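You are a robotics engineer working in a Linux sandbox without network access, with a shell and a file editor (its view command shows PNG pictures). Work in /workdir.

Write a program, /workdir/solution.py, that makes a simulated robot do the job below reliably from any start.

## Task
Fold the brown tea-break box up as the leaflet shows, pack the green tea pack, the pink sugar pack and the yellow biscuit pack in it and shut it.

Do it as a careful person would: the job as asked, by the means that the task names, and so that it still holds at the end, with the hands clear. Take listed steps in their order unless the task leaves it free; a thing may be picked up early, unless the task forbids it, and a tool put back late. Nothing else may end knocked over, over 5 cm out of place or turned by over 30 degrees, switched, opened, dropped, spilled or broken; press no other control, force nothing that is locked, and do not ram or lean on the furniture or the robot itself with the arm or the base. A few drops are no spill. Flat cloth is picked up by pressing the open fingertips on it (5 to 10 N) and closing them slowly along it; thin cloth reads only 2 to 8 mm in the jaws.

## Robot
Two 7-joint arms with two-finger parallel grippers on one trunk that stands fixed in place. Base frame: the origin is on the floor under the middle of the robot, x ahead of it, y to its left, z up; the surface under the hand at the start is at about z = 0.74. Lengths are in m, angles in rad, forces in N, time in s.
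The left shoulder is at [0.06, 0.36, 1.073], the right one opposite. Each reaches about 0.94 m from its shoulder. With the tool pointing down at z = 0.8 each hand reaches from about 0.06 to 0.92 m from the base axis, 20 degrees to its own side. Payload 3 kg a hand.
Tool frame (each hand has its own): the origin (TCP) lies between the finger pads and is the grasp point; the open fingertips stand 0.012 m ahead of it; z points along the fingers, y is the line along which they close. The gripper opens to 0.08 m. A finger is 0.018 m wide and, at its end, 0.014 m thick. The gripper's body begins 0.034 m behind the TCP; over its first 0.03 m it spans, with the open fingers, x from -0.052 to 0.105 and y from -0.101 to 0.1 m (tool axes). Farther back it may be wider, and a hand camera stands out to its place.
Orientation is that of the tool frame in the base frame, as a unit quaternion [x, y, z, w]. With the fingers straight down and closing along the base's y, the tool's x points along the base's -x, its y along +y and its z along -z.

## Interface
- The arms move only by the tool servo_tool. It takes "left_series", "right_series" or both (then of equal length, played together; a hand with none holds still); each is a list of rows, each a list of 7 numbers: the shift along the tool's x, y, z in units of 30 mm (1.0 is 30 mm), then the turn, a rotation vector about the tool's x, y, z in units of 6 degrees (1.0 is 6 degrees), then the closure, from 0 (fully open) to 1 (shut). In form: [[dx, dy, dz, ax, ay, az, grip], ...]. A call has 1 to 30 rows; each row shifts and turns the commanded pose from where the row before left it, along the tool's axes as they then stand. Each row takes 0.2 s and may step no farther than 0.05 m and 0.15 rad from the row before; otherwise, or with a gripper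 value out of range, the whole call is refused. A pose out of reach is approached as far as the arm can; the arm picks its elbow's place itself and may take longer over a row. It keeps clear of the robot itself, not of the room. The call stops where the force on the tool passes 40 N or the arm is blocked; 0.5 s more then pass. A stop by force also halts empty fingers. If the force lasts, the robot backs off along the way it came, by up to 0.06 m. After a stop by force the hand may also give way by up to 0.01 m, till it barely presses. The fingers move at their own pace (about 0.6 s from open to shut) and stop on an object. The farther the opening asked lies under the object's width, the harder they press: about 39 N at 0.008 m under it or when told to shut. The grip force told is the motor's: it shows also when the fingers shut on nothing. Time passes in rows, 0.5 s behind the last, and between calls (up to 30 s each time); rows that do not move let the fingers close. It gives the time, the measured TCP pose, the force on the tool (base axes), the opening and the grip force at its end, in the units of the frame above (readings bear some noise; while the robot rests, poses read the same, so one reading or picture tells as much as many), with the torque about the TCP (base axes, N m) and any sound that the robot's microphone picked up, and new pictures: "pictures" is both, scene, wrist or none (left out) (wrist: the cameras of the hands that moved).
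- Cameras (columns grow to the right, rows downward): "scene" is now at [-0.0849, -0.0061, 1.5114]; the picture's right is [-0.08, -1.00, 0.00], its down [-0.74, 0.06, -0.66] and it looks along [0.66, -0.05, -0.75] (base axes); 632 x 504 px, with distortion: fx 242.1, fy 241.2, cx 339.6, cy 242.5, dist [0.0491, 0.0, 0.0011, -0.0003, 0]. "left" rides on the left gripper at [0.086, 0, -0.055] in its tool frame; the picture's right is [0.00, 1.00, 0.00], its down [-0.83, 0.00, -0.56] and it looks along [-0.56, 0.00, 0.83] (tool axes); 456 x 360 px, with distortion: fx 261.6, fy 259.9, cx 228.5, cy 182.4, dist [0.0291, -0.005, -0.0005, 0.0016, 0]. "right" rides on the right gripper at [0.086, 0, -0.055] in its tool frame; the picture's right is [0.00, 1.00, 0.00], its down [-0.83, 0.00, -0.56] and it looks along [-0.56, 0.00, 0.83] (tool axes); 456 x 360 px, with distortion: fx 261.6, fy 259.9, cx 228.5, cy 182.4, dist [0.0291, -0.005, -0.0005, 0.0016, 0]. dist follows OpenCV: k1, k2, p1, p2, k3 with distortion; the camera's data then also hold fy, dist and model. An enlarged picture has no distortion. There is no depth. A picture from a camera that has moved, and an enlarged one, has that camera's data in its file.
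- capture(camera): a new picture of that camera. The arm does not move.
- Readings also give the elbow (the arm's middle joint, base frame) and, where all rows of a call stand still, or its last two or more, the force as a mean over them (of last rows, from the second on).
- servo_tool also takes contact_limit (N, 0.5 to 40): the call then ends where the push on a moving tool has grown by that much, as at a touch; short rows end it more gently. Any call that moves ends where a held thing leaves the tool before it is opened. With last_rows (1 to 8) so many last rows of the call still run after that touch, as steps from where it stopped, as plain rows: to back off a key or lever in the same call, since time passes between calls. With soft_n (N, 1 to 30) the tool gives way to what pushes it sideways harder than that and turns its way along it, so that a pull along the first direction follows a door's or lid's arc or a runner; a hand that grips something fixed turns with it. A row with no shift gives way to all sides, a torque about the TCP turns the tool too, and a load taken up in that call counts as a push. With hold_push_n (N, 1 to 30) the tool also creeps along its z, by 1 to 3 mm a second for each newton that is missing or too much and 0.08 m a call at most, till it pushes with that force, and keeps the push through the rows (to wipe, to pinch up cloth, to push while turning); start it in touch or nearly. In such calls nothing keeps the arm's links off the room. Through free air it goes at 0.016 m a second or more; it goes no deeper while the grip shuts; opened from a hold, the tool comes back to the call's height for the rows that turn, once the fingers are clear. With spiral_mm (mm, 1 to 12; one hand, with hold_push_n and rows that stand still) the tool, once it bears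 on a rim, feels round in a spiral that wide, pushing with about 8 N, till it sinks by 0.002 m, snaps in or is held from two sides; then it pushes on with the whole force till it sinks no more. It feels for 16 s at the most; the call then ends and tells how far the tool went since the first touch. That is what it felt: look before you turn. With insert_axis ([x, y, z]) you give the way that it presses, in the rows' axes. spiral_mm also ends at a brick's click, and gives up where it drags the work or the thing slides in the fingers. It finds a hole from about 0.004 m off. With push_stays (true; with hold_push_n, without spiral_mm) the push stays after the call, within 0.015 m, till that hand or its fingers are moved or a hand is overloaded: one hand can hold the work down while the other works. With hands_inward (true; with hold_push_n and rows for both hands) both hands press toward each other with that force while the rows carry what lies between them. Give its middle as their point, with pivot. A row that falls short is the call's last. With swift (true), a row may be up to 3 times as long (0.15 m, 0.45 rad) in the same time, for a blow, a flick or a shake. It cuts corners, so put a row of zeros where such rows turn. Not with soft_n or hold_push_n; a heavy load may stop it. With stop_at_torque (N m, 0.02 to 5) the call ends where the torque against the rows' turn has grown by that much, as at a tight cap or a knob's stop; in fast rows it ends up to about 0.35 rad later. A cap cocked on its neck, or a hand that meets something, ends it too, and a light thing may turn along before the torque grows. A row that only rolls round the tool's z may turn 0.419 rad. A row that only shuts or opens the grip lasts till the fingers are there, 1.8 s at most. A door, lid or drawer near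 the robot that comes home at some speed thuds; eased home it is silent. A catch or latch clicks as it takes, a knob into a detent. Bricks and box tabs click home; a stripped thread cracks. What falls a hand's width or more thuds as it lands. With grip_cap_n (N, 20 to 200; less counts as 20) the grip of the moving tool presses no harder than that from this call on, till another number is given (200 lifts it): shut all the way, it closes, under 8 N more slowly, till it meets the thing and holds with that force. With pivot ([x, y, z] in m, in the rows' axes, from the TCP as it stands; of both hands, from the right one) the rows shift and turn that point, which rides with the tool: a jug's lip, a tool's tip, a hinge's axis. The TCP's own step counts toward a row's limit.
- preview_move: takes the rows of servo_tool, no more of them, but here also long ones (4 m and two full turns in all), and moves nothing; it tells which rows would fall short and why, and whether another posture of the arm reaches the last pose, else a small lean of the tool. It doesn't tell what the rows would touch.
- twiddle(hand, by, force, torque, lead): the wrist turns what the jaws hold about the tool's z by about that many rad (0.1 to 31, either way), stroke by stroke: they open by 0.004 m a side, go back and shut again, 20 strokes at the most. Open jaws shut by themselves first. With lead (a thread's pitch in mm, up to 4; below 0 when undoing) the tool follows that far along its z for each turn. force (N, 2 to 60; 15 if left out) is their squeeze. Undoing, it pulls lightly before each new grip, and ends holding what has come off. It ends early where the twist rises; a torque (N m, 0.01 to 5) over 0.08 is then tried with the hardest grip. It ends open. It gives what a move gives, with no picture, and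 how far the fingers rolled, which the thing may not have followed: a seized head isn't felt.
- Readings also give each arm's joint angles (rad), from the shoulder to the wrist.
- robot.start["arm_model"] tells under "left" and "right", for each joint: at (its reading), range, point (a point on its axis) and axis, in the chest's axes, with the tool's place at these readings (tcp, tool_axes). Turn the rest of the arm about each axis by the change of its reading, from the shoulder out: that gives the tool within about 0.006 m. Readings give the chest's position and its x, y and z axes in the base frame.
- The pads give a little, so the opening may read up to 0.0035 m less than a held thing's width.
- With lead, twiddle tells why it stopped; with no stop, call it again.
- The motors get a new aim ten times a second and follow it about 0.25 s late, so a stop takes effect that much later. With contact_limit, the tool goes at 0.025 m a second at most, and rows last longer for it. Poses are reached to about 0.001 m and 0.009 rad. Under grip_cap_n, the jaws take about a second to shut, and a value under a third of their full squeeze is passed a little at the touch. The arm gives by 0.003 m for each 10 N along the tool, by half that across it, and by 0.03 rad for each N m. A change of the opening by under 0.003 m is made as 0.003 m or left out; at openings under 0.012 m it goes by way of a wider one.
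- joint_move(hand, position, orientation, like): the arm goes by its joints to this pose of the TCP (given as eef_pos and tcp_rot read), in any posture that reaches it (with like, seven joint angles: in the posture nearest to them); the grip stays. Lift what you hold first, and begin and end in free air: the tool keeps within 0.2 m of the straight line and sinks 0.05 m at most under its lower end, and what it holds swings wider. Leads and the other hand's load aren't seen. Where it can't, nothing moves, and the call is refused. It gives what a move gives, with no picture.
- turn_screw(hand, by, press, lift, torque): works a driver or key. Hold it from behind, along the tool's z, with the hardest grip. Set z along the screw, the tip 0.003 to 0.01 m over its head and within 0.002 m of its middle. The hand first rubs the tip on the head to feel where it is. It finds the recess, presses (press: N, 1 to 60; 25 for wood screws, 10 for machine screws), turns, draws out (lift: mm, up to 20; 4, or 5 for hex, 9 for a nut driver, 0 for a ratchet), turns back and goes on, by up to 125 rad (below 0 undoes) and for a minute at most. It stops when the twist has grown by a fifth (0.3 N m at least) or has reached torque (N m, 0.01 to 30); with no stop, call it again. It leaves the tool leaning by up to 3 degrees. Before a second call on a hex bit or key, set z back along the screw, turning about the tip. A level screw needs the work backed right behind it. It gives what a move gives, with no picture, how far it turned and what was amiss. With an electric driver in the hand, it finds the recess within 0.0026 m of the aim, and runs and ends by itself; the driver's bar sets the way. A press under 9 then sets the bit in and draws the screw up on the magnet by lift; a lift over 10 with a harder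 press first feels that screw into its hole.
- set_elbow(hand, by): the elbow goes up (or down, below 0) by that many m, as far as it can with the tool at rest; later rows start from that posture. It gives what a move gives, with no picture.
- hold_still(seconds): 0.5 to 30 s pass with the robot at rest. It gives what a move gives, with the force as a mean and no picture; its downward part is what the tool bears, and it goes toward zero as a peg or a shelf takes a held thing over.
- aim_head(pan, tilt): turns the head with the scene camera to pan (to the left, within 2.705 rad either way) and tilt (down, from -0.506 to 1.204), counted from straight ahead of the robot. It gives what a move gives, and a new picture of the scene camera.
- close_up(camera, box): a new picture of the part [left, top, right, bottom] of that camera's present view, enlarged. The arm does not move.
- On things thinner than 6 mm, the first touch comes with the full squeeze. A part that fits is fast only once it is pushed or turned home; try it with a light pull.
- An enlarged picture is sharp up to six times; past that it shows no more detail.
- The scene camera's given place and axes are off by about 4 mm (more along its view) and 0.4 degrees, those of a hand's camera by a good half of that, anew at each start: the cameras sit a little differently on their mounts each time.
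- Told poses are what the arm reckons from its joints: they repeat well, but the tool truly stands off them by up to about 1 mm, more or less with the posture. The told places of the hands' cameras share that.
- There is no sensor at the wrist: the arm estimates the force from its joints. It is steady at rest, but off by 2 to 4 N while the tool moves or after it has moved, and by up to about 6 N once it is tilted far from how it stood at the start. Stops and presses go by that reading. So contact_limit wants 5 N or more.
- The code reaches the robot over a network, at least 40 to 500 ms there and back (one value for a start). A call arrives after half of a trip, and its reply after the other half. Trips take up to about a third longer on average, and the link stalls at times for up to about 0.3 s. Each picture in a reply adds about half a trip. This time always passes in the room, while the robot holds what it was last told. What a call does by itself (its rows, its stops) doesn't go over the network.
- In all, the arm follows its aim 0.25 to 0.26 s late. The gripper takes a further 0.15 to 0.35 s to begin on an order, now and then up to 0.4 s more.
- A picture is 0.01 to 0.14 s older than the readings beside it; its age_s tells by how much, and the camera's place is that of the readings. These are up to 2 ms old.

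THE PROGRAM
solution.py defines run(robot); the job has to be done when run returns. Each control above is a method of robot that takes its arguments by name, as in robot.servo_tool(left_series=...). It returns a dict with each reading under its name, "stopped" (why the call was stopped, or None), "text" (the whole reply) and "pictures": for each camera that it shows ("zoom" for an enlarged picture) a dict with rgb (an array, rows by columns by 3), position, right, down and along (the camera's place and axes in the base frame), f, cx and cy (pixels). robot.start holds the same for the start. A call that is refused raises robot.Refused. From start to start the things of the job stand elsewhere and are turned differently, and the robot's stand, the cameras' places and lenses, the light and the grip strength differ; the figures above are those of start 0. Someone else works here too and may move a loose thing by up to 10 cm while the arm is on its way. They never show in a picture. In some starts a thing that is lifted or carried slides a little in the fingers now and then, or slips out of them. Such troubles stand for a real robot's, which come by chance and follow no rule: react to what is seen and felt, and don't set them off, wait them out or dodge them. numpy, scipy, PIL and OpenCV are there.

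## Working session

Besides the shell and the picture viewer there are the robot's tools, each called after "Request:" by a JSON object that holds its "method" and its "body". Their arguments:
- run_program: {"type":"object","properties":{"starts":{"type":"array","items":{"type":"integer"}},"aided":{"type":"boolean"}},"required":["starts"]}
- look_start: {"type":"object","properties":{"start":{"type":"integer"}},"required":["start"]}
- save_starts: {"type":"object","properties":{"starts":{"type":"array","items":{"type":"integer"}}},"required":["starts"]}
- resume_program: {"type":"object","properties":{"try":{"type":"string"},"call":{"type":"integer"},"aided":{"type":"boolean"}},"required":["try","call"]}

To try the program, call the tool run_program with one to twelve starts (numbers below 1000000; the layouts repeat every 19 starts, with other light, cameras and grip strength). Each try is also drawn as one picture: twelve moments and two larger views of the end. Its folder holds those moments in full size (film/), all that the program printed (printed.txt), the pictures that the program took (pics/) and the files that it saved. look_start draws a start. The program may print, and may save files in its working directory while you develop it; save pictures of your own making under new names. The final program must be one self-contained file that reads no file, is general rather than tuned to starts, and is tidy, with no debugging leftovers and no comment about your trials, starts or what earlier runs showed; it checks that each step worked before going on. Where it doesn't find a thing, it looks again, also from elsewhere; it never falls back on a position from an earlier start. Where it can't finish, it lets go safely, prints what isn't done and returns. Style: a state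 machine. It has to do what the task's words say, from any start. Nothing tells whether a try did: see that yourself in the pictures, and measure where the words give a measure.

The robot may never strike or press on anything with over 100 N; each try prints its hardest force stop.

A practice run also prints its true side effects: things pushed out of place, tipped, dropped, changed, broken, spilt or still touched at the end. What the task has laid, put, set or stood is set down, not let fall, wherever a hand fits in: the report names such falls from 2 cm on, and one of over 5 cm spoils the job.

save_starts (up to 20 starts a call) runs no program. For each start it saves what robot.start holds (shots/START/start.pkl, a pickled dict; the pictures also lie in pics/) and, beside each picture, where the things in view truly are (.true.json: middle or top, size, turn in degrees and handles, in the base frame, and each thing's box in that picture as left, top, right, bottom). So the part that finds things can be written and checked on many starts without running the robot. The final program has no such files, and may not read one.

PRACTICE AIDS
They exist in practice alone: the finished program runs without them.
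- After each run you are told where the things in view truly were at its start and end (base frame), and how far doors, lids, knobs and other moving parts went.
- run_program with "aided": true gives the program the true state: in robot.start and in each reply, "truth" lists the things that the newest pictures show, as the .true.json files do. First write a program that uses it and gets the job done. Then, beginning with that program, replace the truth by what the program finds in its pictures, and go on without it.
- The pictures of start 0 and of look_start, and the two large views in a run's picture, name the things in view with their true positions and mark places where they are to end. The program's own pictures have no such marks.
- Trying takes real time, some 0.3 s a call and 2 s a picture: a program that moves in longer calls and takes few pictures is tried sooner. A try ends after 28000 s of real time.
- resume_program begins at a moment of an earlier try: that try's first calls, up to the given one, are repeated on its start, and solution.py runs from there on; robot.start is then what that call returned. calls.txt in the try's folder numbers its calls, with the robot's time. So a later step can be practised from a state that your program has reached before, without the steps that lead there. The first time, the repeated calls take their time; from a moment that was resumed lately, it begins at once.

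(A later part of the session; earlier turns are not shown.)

```bash
cd /workdir; ls; cat parts/a_base.py; cat dev.py
```

```text
__pycache__
cams.pkl
dev.py
earsim.py
last.sh
lay.py
lib.py
model.py
mont.py
over.py
parts
pics
runs
shots
solution.py
start0
steps.py
t.py
t2.py
tops.py
viz.py
"""Fold a roll-end mailer box, pack three packs in it and shut it.

Lengths are in mm and angles in degrees; they are converted where the robot is called.
The box's own frame has its origin under the middle of the base, X to the right, Y toward the
lid and Z up.  A "side" is -1 for left and +1 for right, both for the box and for the hands.
"""
from collections import namedtuple
from itertools import product

import cv2
import numpy as np
from scipy.spatial import cKDTree
from scipy.spatial.transform import Rotation

HAND = {-1: "left", 1: "right"}
TABLE_HEIGHT = 740.0


class Trouble(Exception):
    """A step did not work."""


# ------------------------------------------------------------------------------------ geometry

def vec(*values):
    return np.array(values, float)


EX, EY, EZ = np.eye(3)


def sin(degrees):
    return np.sin(np.radians(degrees))


def cos(degrees):
    return np.cos(np.radians(degrees))


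def heading(x, y):
    return np.degrees(np.arctan2(y, x))


def wrap(degrees, middle=0.0, period=360.0):
    return (degrees - middle + period / 2) % period + middle - period / 2


def unit(v):
    return np.asarray(v, float) / np.linalg.norm(v)


def turn(axis, degrees):
    x, y, z = axis
    k = np.array([[0, -z, y], [z, 0, -x], [-y, x, 0]])
    return np.eye(3) + sin(degrees) * k + (1 - cos(degrees)) * k @ k


def turn_between(a, b):
    """The rotation vector (rad), in the axes of a, that leads from a to b."""
    return Rotation.from_matrix(a.T @ b).as_rotvec()


def tool_axes(fingers, camera):
    """The tool's axes with the fingers along one direction and the camera toward another."""
    z = unit(fingers)
    x = unit(camera - z * (camera @ z))
    return np.column_stack([x, np.cross(z, x), z])


def leaning(toward, degrees):
    """The fingers' direction when the wrist leans toward a level direction."""
    return -toward * sin(degrees) - EZ * cos(degrees)


class Pose(namedtuple("Pose", "pos rot gap rows", defaults=(1,))):
    """A waypoint: the TCP, the tool's axes, the jaws' opening and the least number of rows."""

    def moved(self, shift):
        return self._replace(pos=self.pos + shift)

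    def raised(self, height):
        return self.moved(EZ * height)

    def backed(self, distance):
        return self.moved(-self.rot[:, 2] * distance)

    def opened(self, gap, rows=4):
        return self._replace(gap=gap, rows=rows)

    def lasting(self, rows):
        return self._replace(rows=rows)

    def pushing(self, force):
        """The waypoint sunk into the work so that the arm's give presses with this force."""
        return self.moved(self.rot @ (vec(0.16, 0.16, 0.3) * (self.rot.T @ force)))


class Place:
    """A frame that lies on the table."""

    def __init__(self, x, y, yaw, z):
        self.origin, self.yaw, self.axes = vec(x, y, z), yaw, turn(EZ, yaw)

    def world(self, points):
        return np.asarray(points, float) @ self.axes.T + self.origin

    def local(self, points):
        return (np.asarray(points, float) - self.origin) @ self.axes

    def way(self, x, y, z=0.0):
        return self.axes @ vec(x, y, z)

    def pose(self, point, fingers, camera, gap, spot=(0, 0, 12)):
        """The waypoint that puts a spot of the tool (by default between its tips) at a point."""
        rot = self.axes @ tool_axes(fingers, camera)
        return Pose(self.world(point) - rot @ vec(*spot), rot, gap)


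# ------------------------------------------------------------------------------------ the things

CARD = 3.0
Panel = namedtuple("Panel", "parent hinge axis outline")
PACKS = {"pink": vec(105, 45, 17), "yellow": vec(90, 50, 18), "green": vec(100, 56, 18)}


def part(side, name):
    return f"{HAND[side]} {name}"


def blank_panels():
    """The blank as it lies flat: each panel with the hinge that joins it to its parent."""
    def both_halves(half):
        return half + [(-x, y) for x, y in reversed(half)]

    panels = {
        "base": Panel(None, None, None, both_halves([(103.3, -59), (103.3, 59)])),
        "front": Panel("base", (0, -59), -EX, both_halves([(100, -120.5), (100, -59)])),
        "back": Panel("base", (0, 59), EX, both_halves([(100, 59), (100, 122)])),
        "lid": Panel("back", (0, 122), EX, both_halves([(92, 122), (92, 236.5)])),
        "tuck": Panel("lid", (0, 236.5), EX,
                      both_halves([(88, 236.5), (88, 274), (83, 287), (70, 292.6)]))}
    ear = [(100, 61), (150, 61), (153, 65), (153, 103), (130, 117), (100, 118.5)]
    flaps = (
        ("outer", "base", 103.3, [(103.3, -59.5), (166.3, -59.5), (166.3, 59.5), (103.3, 59.5)]),
        ("top", "outer", 166.3, [(166.3, -55.5), (173.1, -55.5), (173.1, 55.5), (166.3, 55.5)]),
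        ("inner", "top", 173.1, [(173.1, -55.5), (232.5, -52.5), (232.5, 52.5), (173.1, 55.5)]),
        ("back ear", "back", 100, ear),
        ("front ear", "front", 100, [(x, -y) for x, y in ear]),
        ("wing", "lid", 92, [(92, 124), (103, 127), (115, 135), (130, 151), (145.5, 171),
                             (145.5, 208), (92, 227)]))
    for side, (name, parent, hinge, outline) in product(HAND, flaps):
        panels[part(side, name)] = Panel(parent if parent in panels else part(side, parent),
                                         (side * hinge, 0), -side * EY,
                                         [(side * x, y) for x, y in outline])
    return panels


PANELS = blank_panels()
FLAT = {name: 0.0 for name in PANELS if name != "base"}


def panel_frames(shape):
    """Where each panel is, for a dict with the box's x, y, z, yaw and its creases' angles."""
    frames = {"base": (turn(EZ, shape["yaw"]), vec(shape["x"], shape["y"], shape["z"]))}
    for name in FLAT:
        panel = PANELS[name]
        rot, shift = frames[panel.parent]
        fold, hinge = turn(panel.axis, shape[name]), vec(*panel.hinge, CARD / 2)
        frames[name] = (rot @ fold, shift + rot @ (hinge - fold @ hinge))
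    return frames


def place_of(shape):
    return Place(shape["x"], shape["y"], shape["yaw"], shape["z"])


def rim_points(outline, step=4.0):
    """Points along a convex outline, and the outward normal at each."""
    corners = np.array(outline, float)
    points, normals = [], []
    for a, b in zip(corners, np.roll(corners, -1, axis=0)):
        count = max(1, int(np.linalg.norm(b - a) / step))
        normal = unit([b[1] - a[1], a[0] - b[0], 0])
        normal *= np.sign(normal[:2] @ (a - corners.mean(axis=0)))
        points += [(*(a + (b - a) * (i + 0.5) / count), 0) for i in range(count)]
        normals += [normal] * count
    return np.array(points), np.array(normals)


RIMS = {name: rim_points(panel.outline) for name, panel in PANELS.items()}
"""helpers for offline work"""
import sys, json, glob, pickle, numpy as np, cv2
from PIL import Image
np.set_printoptions(precision=1, suppress=True, linewidth=200)
def parts(*names):
    ns={}
    for f in sorted(glob.glob('/workdir/parts/*.py')):
        if not names or f.split('/')[-1][0] in names: exec(compile(open(f).read(),f,'exec'),ns)
    return ns
def pic(f):
    c=json.load(open(f.replace('.png','.json')))
    c={k:(np.array(v) if isinstance(v,list) else v) for k,v in c.items()}
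    c['rgb']=np.array(Image.open(f).convert('RGB')); return c
def shot(i): return pickle.load(open(f'/workdir/shots/{i}/start.pkl','rb'))
def shot_truth(i):
    T=json.load(open(f'/workdir/shots/{i}/pics/000_scene.true.json'))['things']; return T
def true_pose(T):
    b=[t for t in T if t['name'].endswith('tea-break box')]
    if not b: return None
    b=b[0]; yaw=b['yaw']
    return b['centre'][0]*1000,b['centre'][1]*1000,yaw
def sheet(ims,cols,f='/tmp/m.png',w=None):
    ims=[np.dstack([i]*3) if i.ndim==2 else i for i in ims]
    h0,w0=ims[0].shape[:2]
    if w: h0,w0=int(h0*w/w0),w
    ims=[cv2.resize(np.ascontiguousarray(i).astype(np.uint8),(w0,h0),interpolation=cv2.INTER_AREA) for i in ims]
    while len(ims)%cols: ims.append(ims[0]*0)
    Image.fromarray(np.vstack([np.hstack(ims[i:i+cols]) for i in range(0,len(ims),cols)])).save(f)
def overlay(ns,view,shape,reach=2.5,k=2):
    o=ns['Outline'](view,shape); o.match(reach)
    im=cv2.resize(view.picture['rgb'],None,fx=k,fy=k,interpolation=cv2.INTER_CUBIC)
    im=np.clip(im*1.25,0,255).astype(np.uint8)
    for p,s,off,g in zip(o.pixels,o.seen,o.offset,o.grain):
        cv2.circle(im,tuple(np.int32((p*k+(k-1)/2)*8)),8,(0,255,0) if s and abs(off*g)<1.6 else (255,0,0),-1,shift=3)
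    return im
```

```bash
cd /workdir; cat parts/b_sight.py; cat t.py
```

```text
# ------------------------------------------------------------------------------------ seeing

class View:
    """A picture, with its camera's told place corrected by the mounting error."""

    def __init__(self, camera, picture, mounts):
        self.camera, self.picture, self.mounts = camera, picture, mounts
        self.told_axes = np.column_stack([picture[k] for k in ("right", "down", "along")])
        self.told_eye = vec(*picture["position"]) * 1000
        self.height, self.width = picture["rgb"].shape[:2]
        logs = np.log(cv2.GaussianBlur(picture["rgb"].astype(np.float32), (0, 0), 0.7) + 6)
        self.red, self.green = logs[..., 0] - logs[..., 2], logs[..., 1] - logs[..., 2]
        self.light = logs.mean(axis=2)
        self.colours = {
            "green": self.green - np.maximum(self.red, 0) > 0.17,
            "pink": np.minimum(self.red - 0.13, 0) - self.green > 0.06,
            "yellow": (self.green > 0.55) & (self.green > 0.72 * self.red) & (self.red > 0.6)}
        self.brown = np.minimum(self.red, 0.9)

    def eye(self):
        return self.told_eye + self.told_axes @ self.mounts[self.camera][:3]

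    def project(self, points):
        """Pixels and depths of points of the room."""
        tilt = Rotation.from_rotvec(self.mounts[self.camera][3:], degrees=True).as_matrix()
        seen = (points - self.eye()) @ (self.told_axes @ tilt)
        depth = np.maximum(seen[..., 2], 1.0)
        x, y = np.clip(seen[..., 0] / depth, -2, 2), np.clip(seen[..., 1] / depth, -2, 2)
        pic = self.picture
        k1, k2, p1, p2, k3 = pic.get("dist", np.zeros(5))
        r2 = x * x + y * y
        scale = 1 + r2 * (k1 + r2 * (k2 + r2 * k3))
        x, y = (x * scale + 2 * p1 * x * y + p2 * (r2 + 2 * x * x),
                y * scale + 2 * p2 * x * y + p1 * (r2 + 2 * y * y))
        return np.stack([pic["cx"] + pic["f"] * x, pic["cy"] + pic.get("fy", pic["f"]) * y], -1), depth

    def shows(self, pixels, border=3):
        return ((pixels >= border) & (pixels < vec(self.width, self.height) - 1 - border)).all(-1)

    def read(self, layer, pixels):
        """A layer's values at a table of pixels; nan outside the picture."""
        pixels = pixels.astype(np.float32)
        return cv2.remap(layer.astype(np.float32), pixels[..., 0], pixels[..., 1],
                         cv2.INTER_LINEAR, borderValue=np.nan)

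    def from_above(self, layer, xs, ys, z):
        """A layer as a map of a level plane, with x down the rows and y along them."""
        grid = np.stack([*np.meshgrid(xs, ys, indexing="ij"), np.full((len(xs), len(ys)), z)], -1)
        return self.read(layer, self.project(grid)[0])


class Outline:
    """The edges at which the box, in a given shape, stands out against the room in a view."""

    def __init__(self, view, shape):
        self.view = view
        frames, covered = panel_frames(shape), np.zeros((view.height, view.width), np.uint8)
        found = []
        for index, (name, (points, normals)) in enumerate(RIMS.items()):
            rot, shift = frames[name]
            to_eye = (view.eye() - shift) @ rot - points
            upper = (to_eye[:, 2] > CARD / 2) != ((to_eye * normals).sum(axis=1) > 0)
            rim = points + np.outer(upper, EZ * CARD)
            pixels, depth = view.project(rim @ rot.T + shift)
            run = view.project((rim + np.cross(EZ, normals)) @ rot.T + shift)[0] - pixels
            out = run[:, ::-1] * (1, -1) / (np.linalg.norm(run, axis=1, keepdims=True) + 1e-9)
            out *= np.sign(((pixels - pixels.mean(axis=0)) * out).sum(axis=1, keepdims=True))
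            cv2.fillConvexPoly(covered, cv2.convexHull(np.int32(pixels * 8)), 1, shift=3)
            found.append((np.full(len(rim), index), rim, pixels, out, depth / view.picture["f"]))
        panel, rim, pixels, out, grain = map(np.concatenate, zip(*found))
        beside = pixels[:, None] + out[:, None] * vec(1.8, 4.0)[:, None]
        keep = view.shows(pixels) & (view.read(covered, beside).sum(axis=1) < 0.3)
        self.panel, self.rim, self.pixels = panel[keep], rim[keep], pixels[keep]
        self.out, self.grain = out[keep], grain[keep]

    def points(self, frames):
        rots, shifts = map(np.array, zip(*(frames[name] for name in RIMS)))
        return np.einsum("nij,nj->ni", rots[self.panel], self.rim) + shifts[self.panel]

    def match(self, reach):
        """Look, up to reach to either side of each edge point, for a step from brown to not."""
        self.seen, self.offset = np.zeros(len(self.rim), bool), np.zeros(len(self.rim))
        if not len(self.rim):
            return
        steps = np.arange(-1, 1.01, 1 / 24) * np.maximum(reach / self.grain, 2.5)[:, None]
        spots = self.pixels[:, None] + self.out[:, None] * steps[..., None]
        fall = sum(sign * self.view.read(self.view.brown, spots - self.out[:, None] * sign * far)
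                   for sign, far in product((1, -1), (0.8, 1.8))) / 2
        fall = np.nan_to_num(fall)
        best = np.argmax(fall * (1 - 0.3 * np.linspace(-1, 1, fall.shape[1]) ** 2), axis=1)
        rows = np.arange(len(best))
        peak = fall[rows, best]
        near = np.abs(steps - steps[rows, best][:, None]) < 2.5
        weight = near * np.maximum(fall - 0.6 * peak[:, None], 0) + 1e-9
        self.offset = (weight * steps).sum(axis=1) / weight.sum(axis=1)
        self.seen = (peak > 0.09) & (best > 0) & (best < fall.shape[1] - 1)

    def misses(self, frames):
        """How far (mm) the matched edges lie outside the model's."""
        moved = ((self.view.project(self.points(frames))[0] - self.pixels) * self.out).sum(axis=1)
        return ((self.offset - moved) * self.grain)[self.seen]


Fit = namedtuple("Fit", "shape doubt support")


def fit_box(views, shape, spread, mount_spread=None, reaches=(14, 8, 4, 2.5)):
    """Fit the entries of a shape named in spread, and any cameras' mounts, to the views.

    Gives the shape, the standard error of each entry and, for each panel, the length of its
    outline that was found where the model has it and the length that was looked for.
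    """
    shape, mounts, mount_spread = dict(shape), views[0].mounts, mount_spread or {}
    slots = [(shape, key) for key in spread] + [(mounts[c], i) for c in mount_spread for i in range(6)]
    sigma = np.concatenate([list(spread.values()), *mount_spread.values()])
    prior = vec(*(holder[key] for holder, key in slots))
    values = prior.copy()

    def misses(trial):
        for (holder, key), value in zip(slots, trial):
            holder[key] = value
        frames = panel_frames(shape)
        return np.concatenate([outline.misses(frames) for outline in outlines])

    for reach in reaches:
        outlines = [Outline(view, shape) for view in views]
        for outline in outlines:
            outline.match(reach)
        miss = misses(values)
        slope = np.column_stack([(misses(values + 0.01 * e) - miss) / 0.01 for e in np.eye(len(slots))])
        step = np.zeros(len(slots))
        for scale in np.linspace(1.0, 0.3, 6) * reach:
            weight = np.maximum(1 - ((miss + slope @ step) / (scale + 0.8)) ** 2, 0) ** 2 / 1.5 ** 2
            normal = slope.T @ (slope * weight[:, None]) + np.diag(sigma ** -2.0)
            step = np.linalg.solve(normal, (prior - values) / sigma ** 2 - slope.T @ (weight * miss))
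        values = values + step
        miss = misses(values)
    sought = np.concatenate([outline.panel for outline in outlines])
    found = np.concatenate([outline.panel[outline.seen] for outline in outlines])[np.abs(miss) < 1.6]
    support = {name: 4 * vec((found == i).sum(), (sought == i).sum()) for i, name in enumerate(RIMS)}
    return Fit(shape, dict(zip(spread, np.sqrt(np.diag(np.linalg.inv(normal))))), support)


def search_box(view, shape, shift, swing, pivot=(0, 50, 0)):
    """The shape moved by up to shift, and turned by up to swing, to where the view shows it."""
    outline = Outline(view, shape)
    if len(outline.rim) < 20:
        return shape
    points = outline.points(panel_frames(shape))[::3]
    outward = outline.out[::3] * 8 / outline.grain[::3, None]
    centre, brown = place_of(shape).world(pivot), cv2.GaussianBlur(view.brown, (0, 0), 3)
    steps = np.arange(-shift, shift + 1, 10)
    shifts = vec(*((x, y, 0) for x, y in product(steps, steps)))
    best = (-np.inf, None, None)
    for angle in np.arange(-swing, swing + 1, 4):
        pixels = view.project((points - centre) @ turn(EZ, angle).T + centre + shifts[:, None])[0]
        out = outward @ turn(EZ, angle)[:2, :2]
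        fall = view.read(brown, pixels - out) - view.read(brown, pixels + out)
        score = np.clip(np.nan_to_num(fall), -0.3, 0.3).mean(axis=1)
        best = max(best, (score.max(), angle, tuple(shifts[score.argmax()])))
    _, angle, shift = best
    x, y, _ = turn(EZ, angle) @ (place_of(shape).origin - centre) + centre + shift
    return dict(shape, x=x, y=y, yaw=wrap(shape["yaw"] + angle))


def brownest_spot(view, z):
    """The middle of the largest brown patch on the table."""
    xs, ys = np.arange(200, 950, 10), np.arange(-450, 451, 10)
    brown = np.nan_to_num(view.from_above(view.brown * ~view.colours["yellow"], xs, ys, z))
    brown = cv2.GaussianBlur(np.clip(brown - np.median(brown), 0, 0.3), (0, 0), 8)
    i, j = np.unravel_index(brown.argmax(), brown.shape)
    return xs[i], ys[j]
from dev import *
import time
ns=parts('a','b'); globals().update(ns)
ims=[]
for i in range(19):
    t0=time.time()
    mounts={c:np.zeros(6) for c in ('scene','left','right')}
    v=View('scene',shot(i)['pictures']['scene'],mounts)
    x,y=brownest_spot(v,740)
    sh=dict(FLAT,x=x-50,y=y,z=740,yaw=-90)
    sh=search_box(v,sh,70,180)
    f=fit_box([v],sh,dict(x=20,y=20,yaw=8))
    tx,ty,tyaw=true_pose(shot_truth(i))
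    print(i,np.array([f.shape['x']-tx,f.shape['y']-ty,wrap(f.shape['yaw']-tyaw)]),np.array([sh['x']-tx,sh['y']-ty,wrap(sh['yaw']-tyaw)]),sum(f.support.values()),np.array(list(f.doubt.values())),round(time.time()-t0,1))
```

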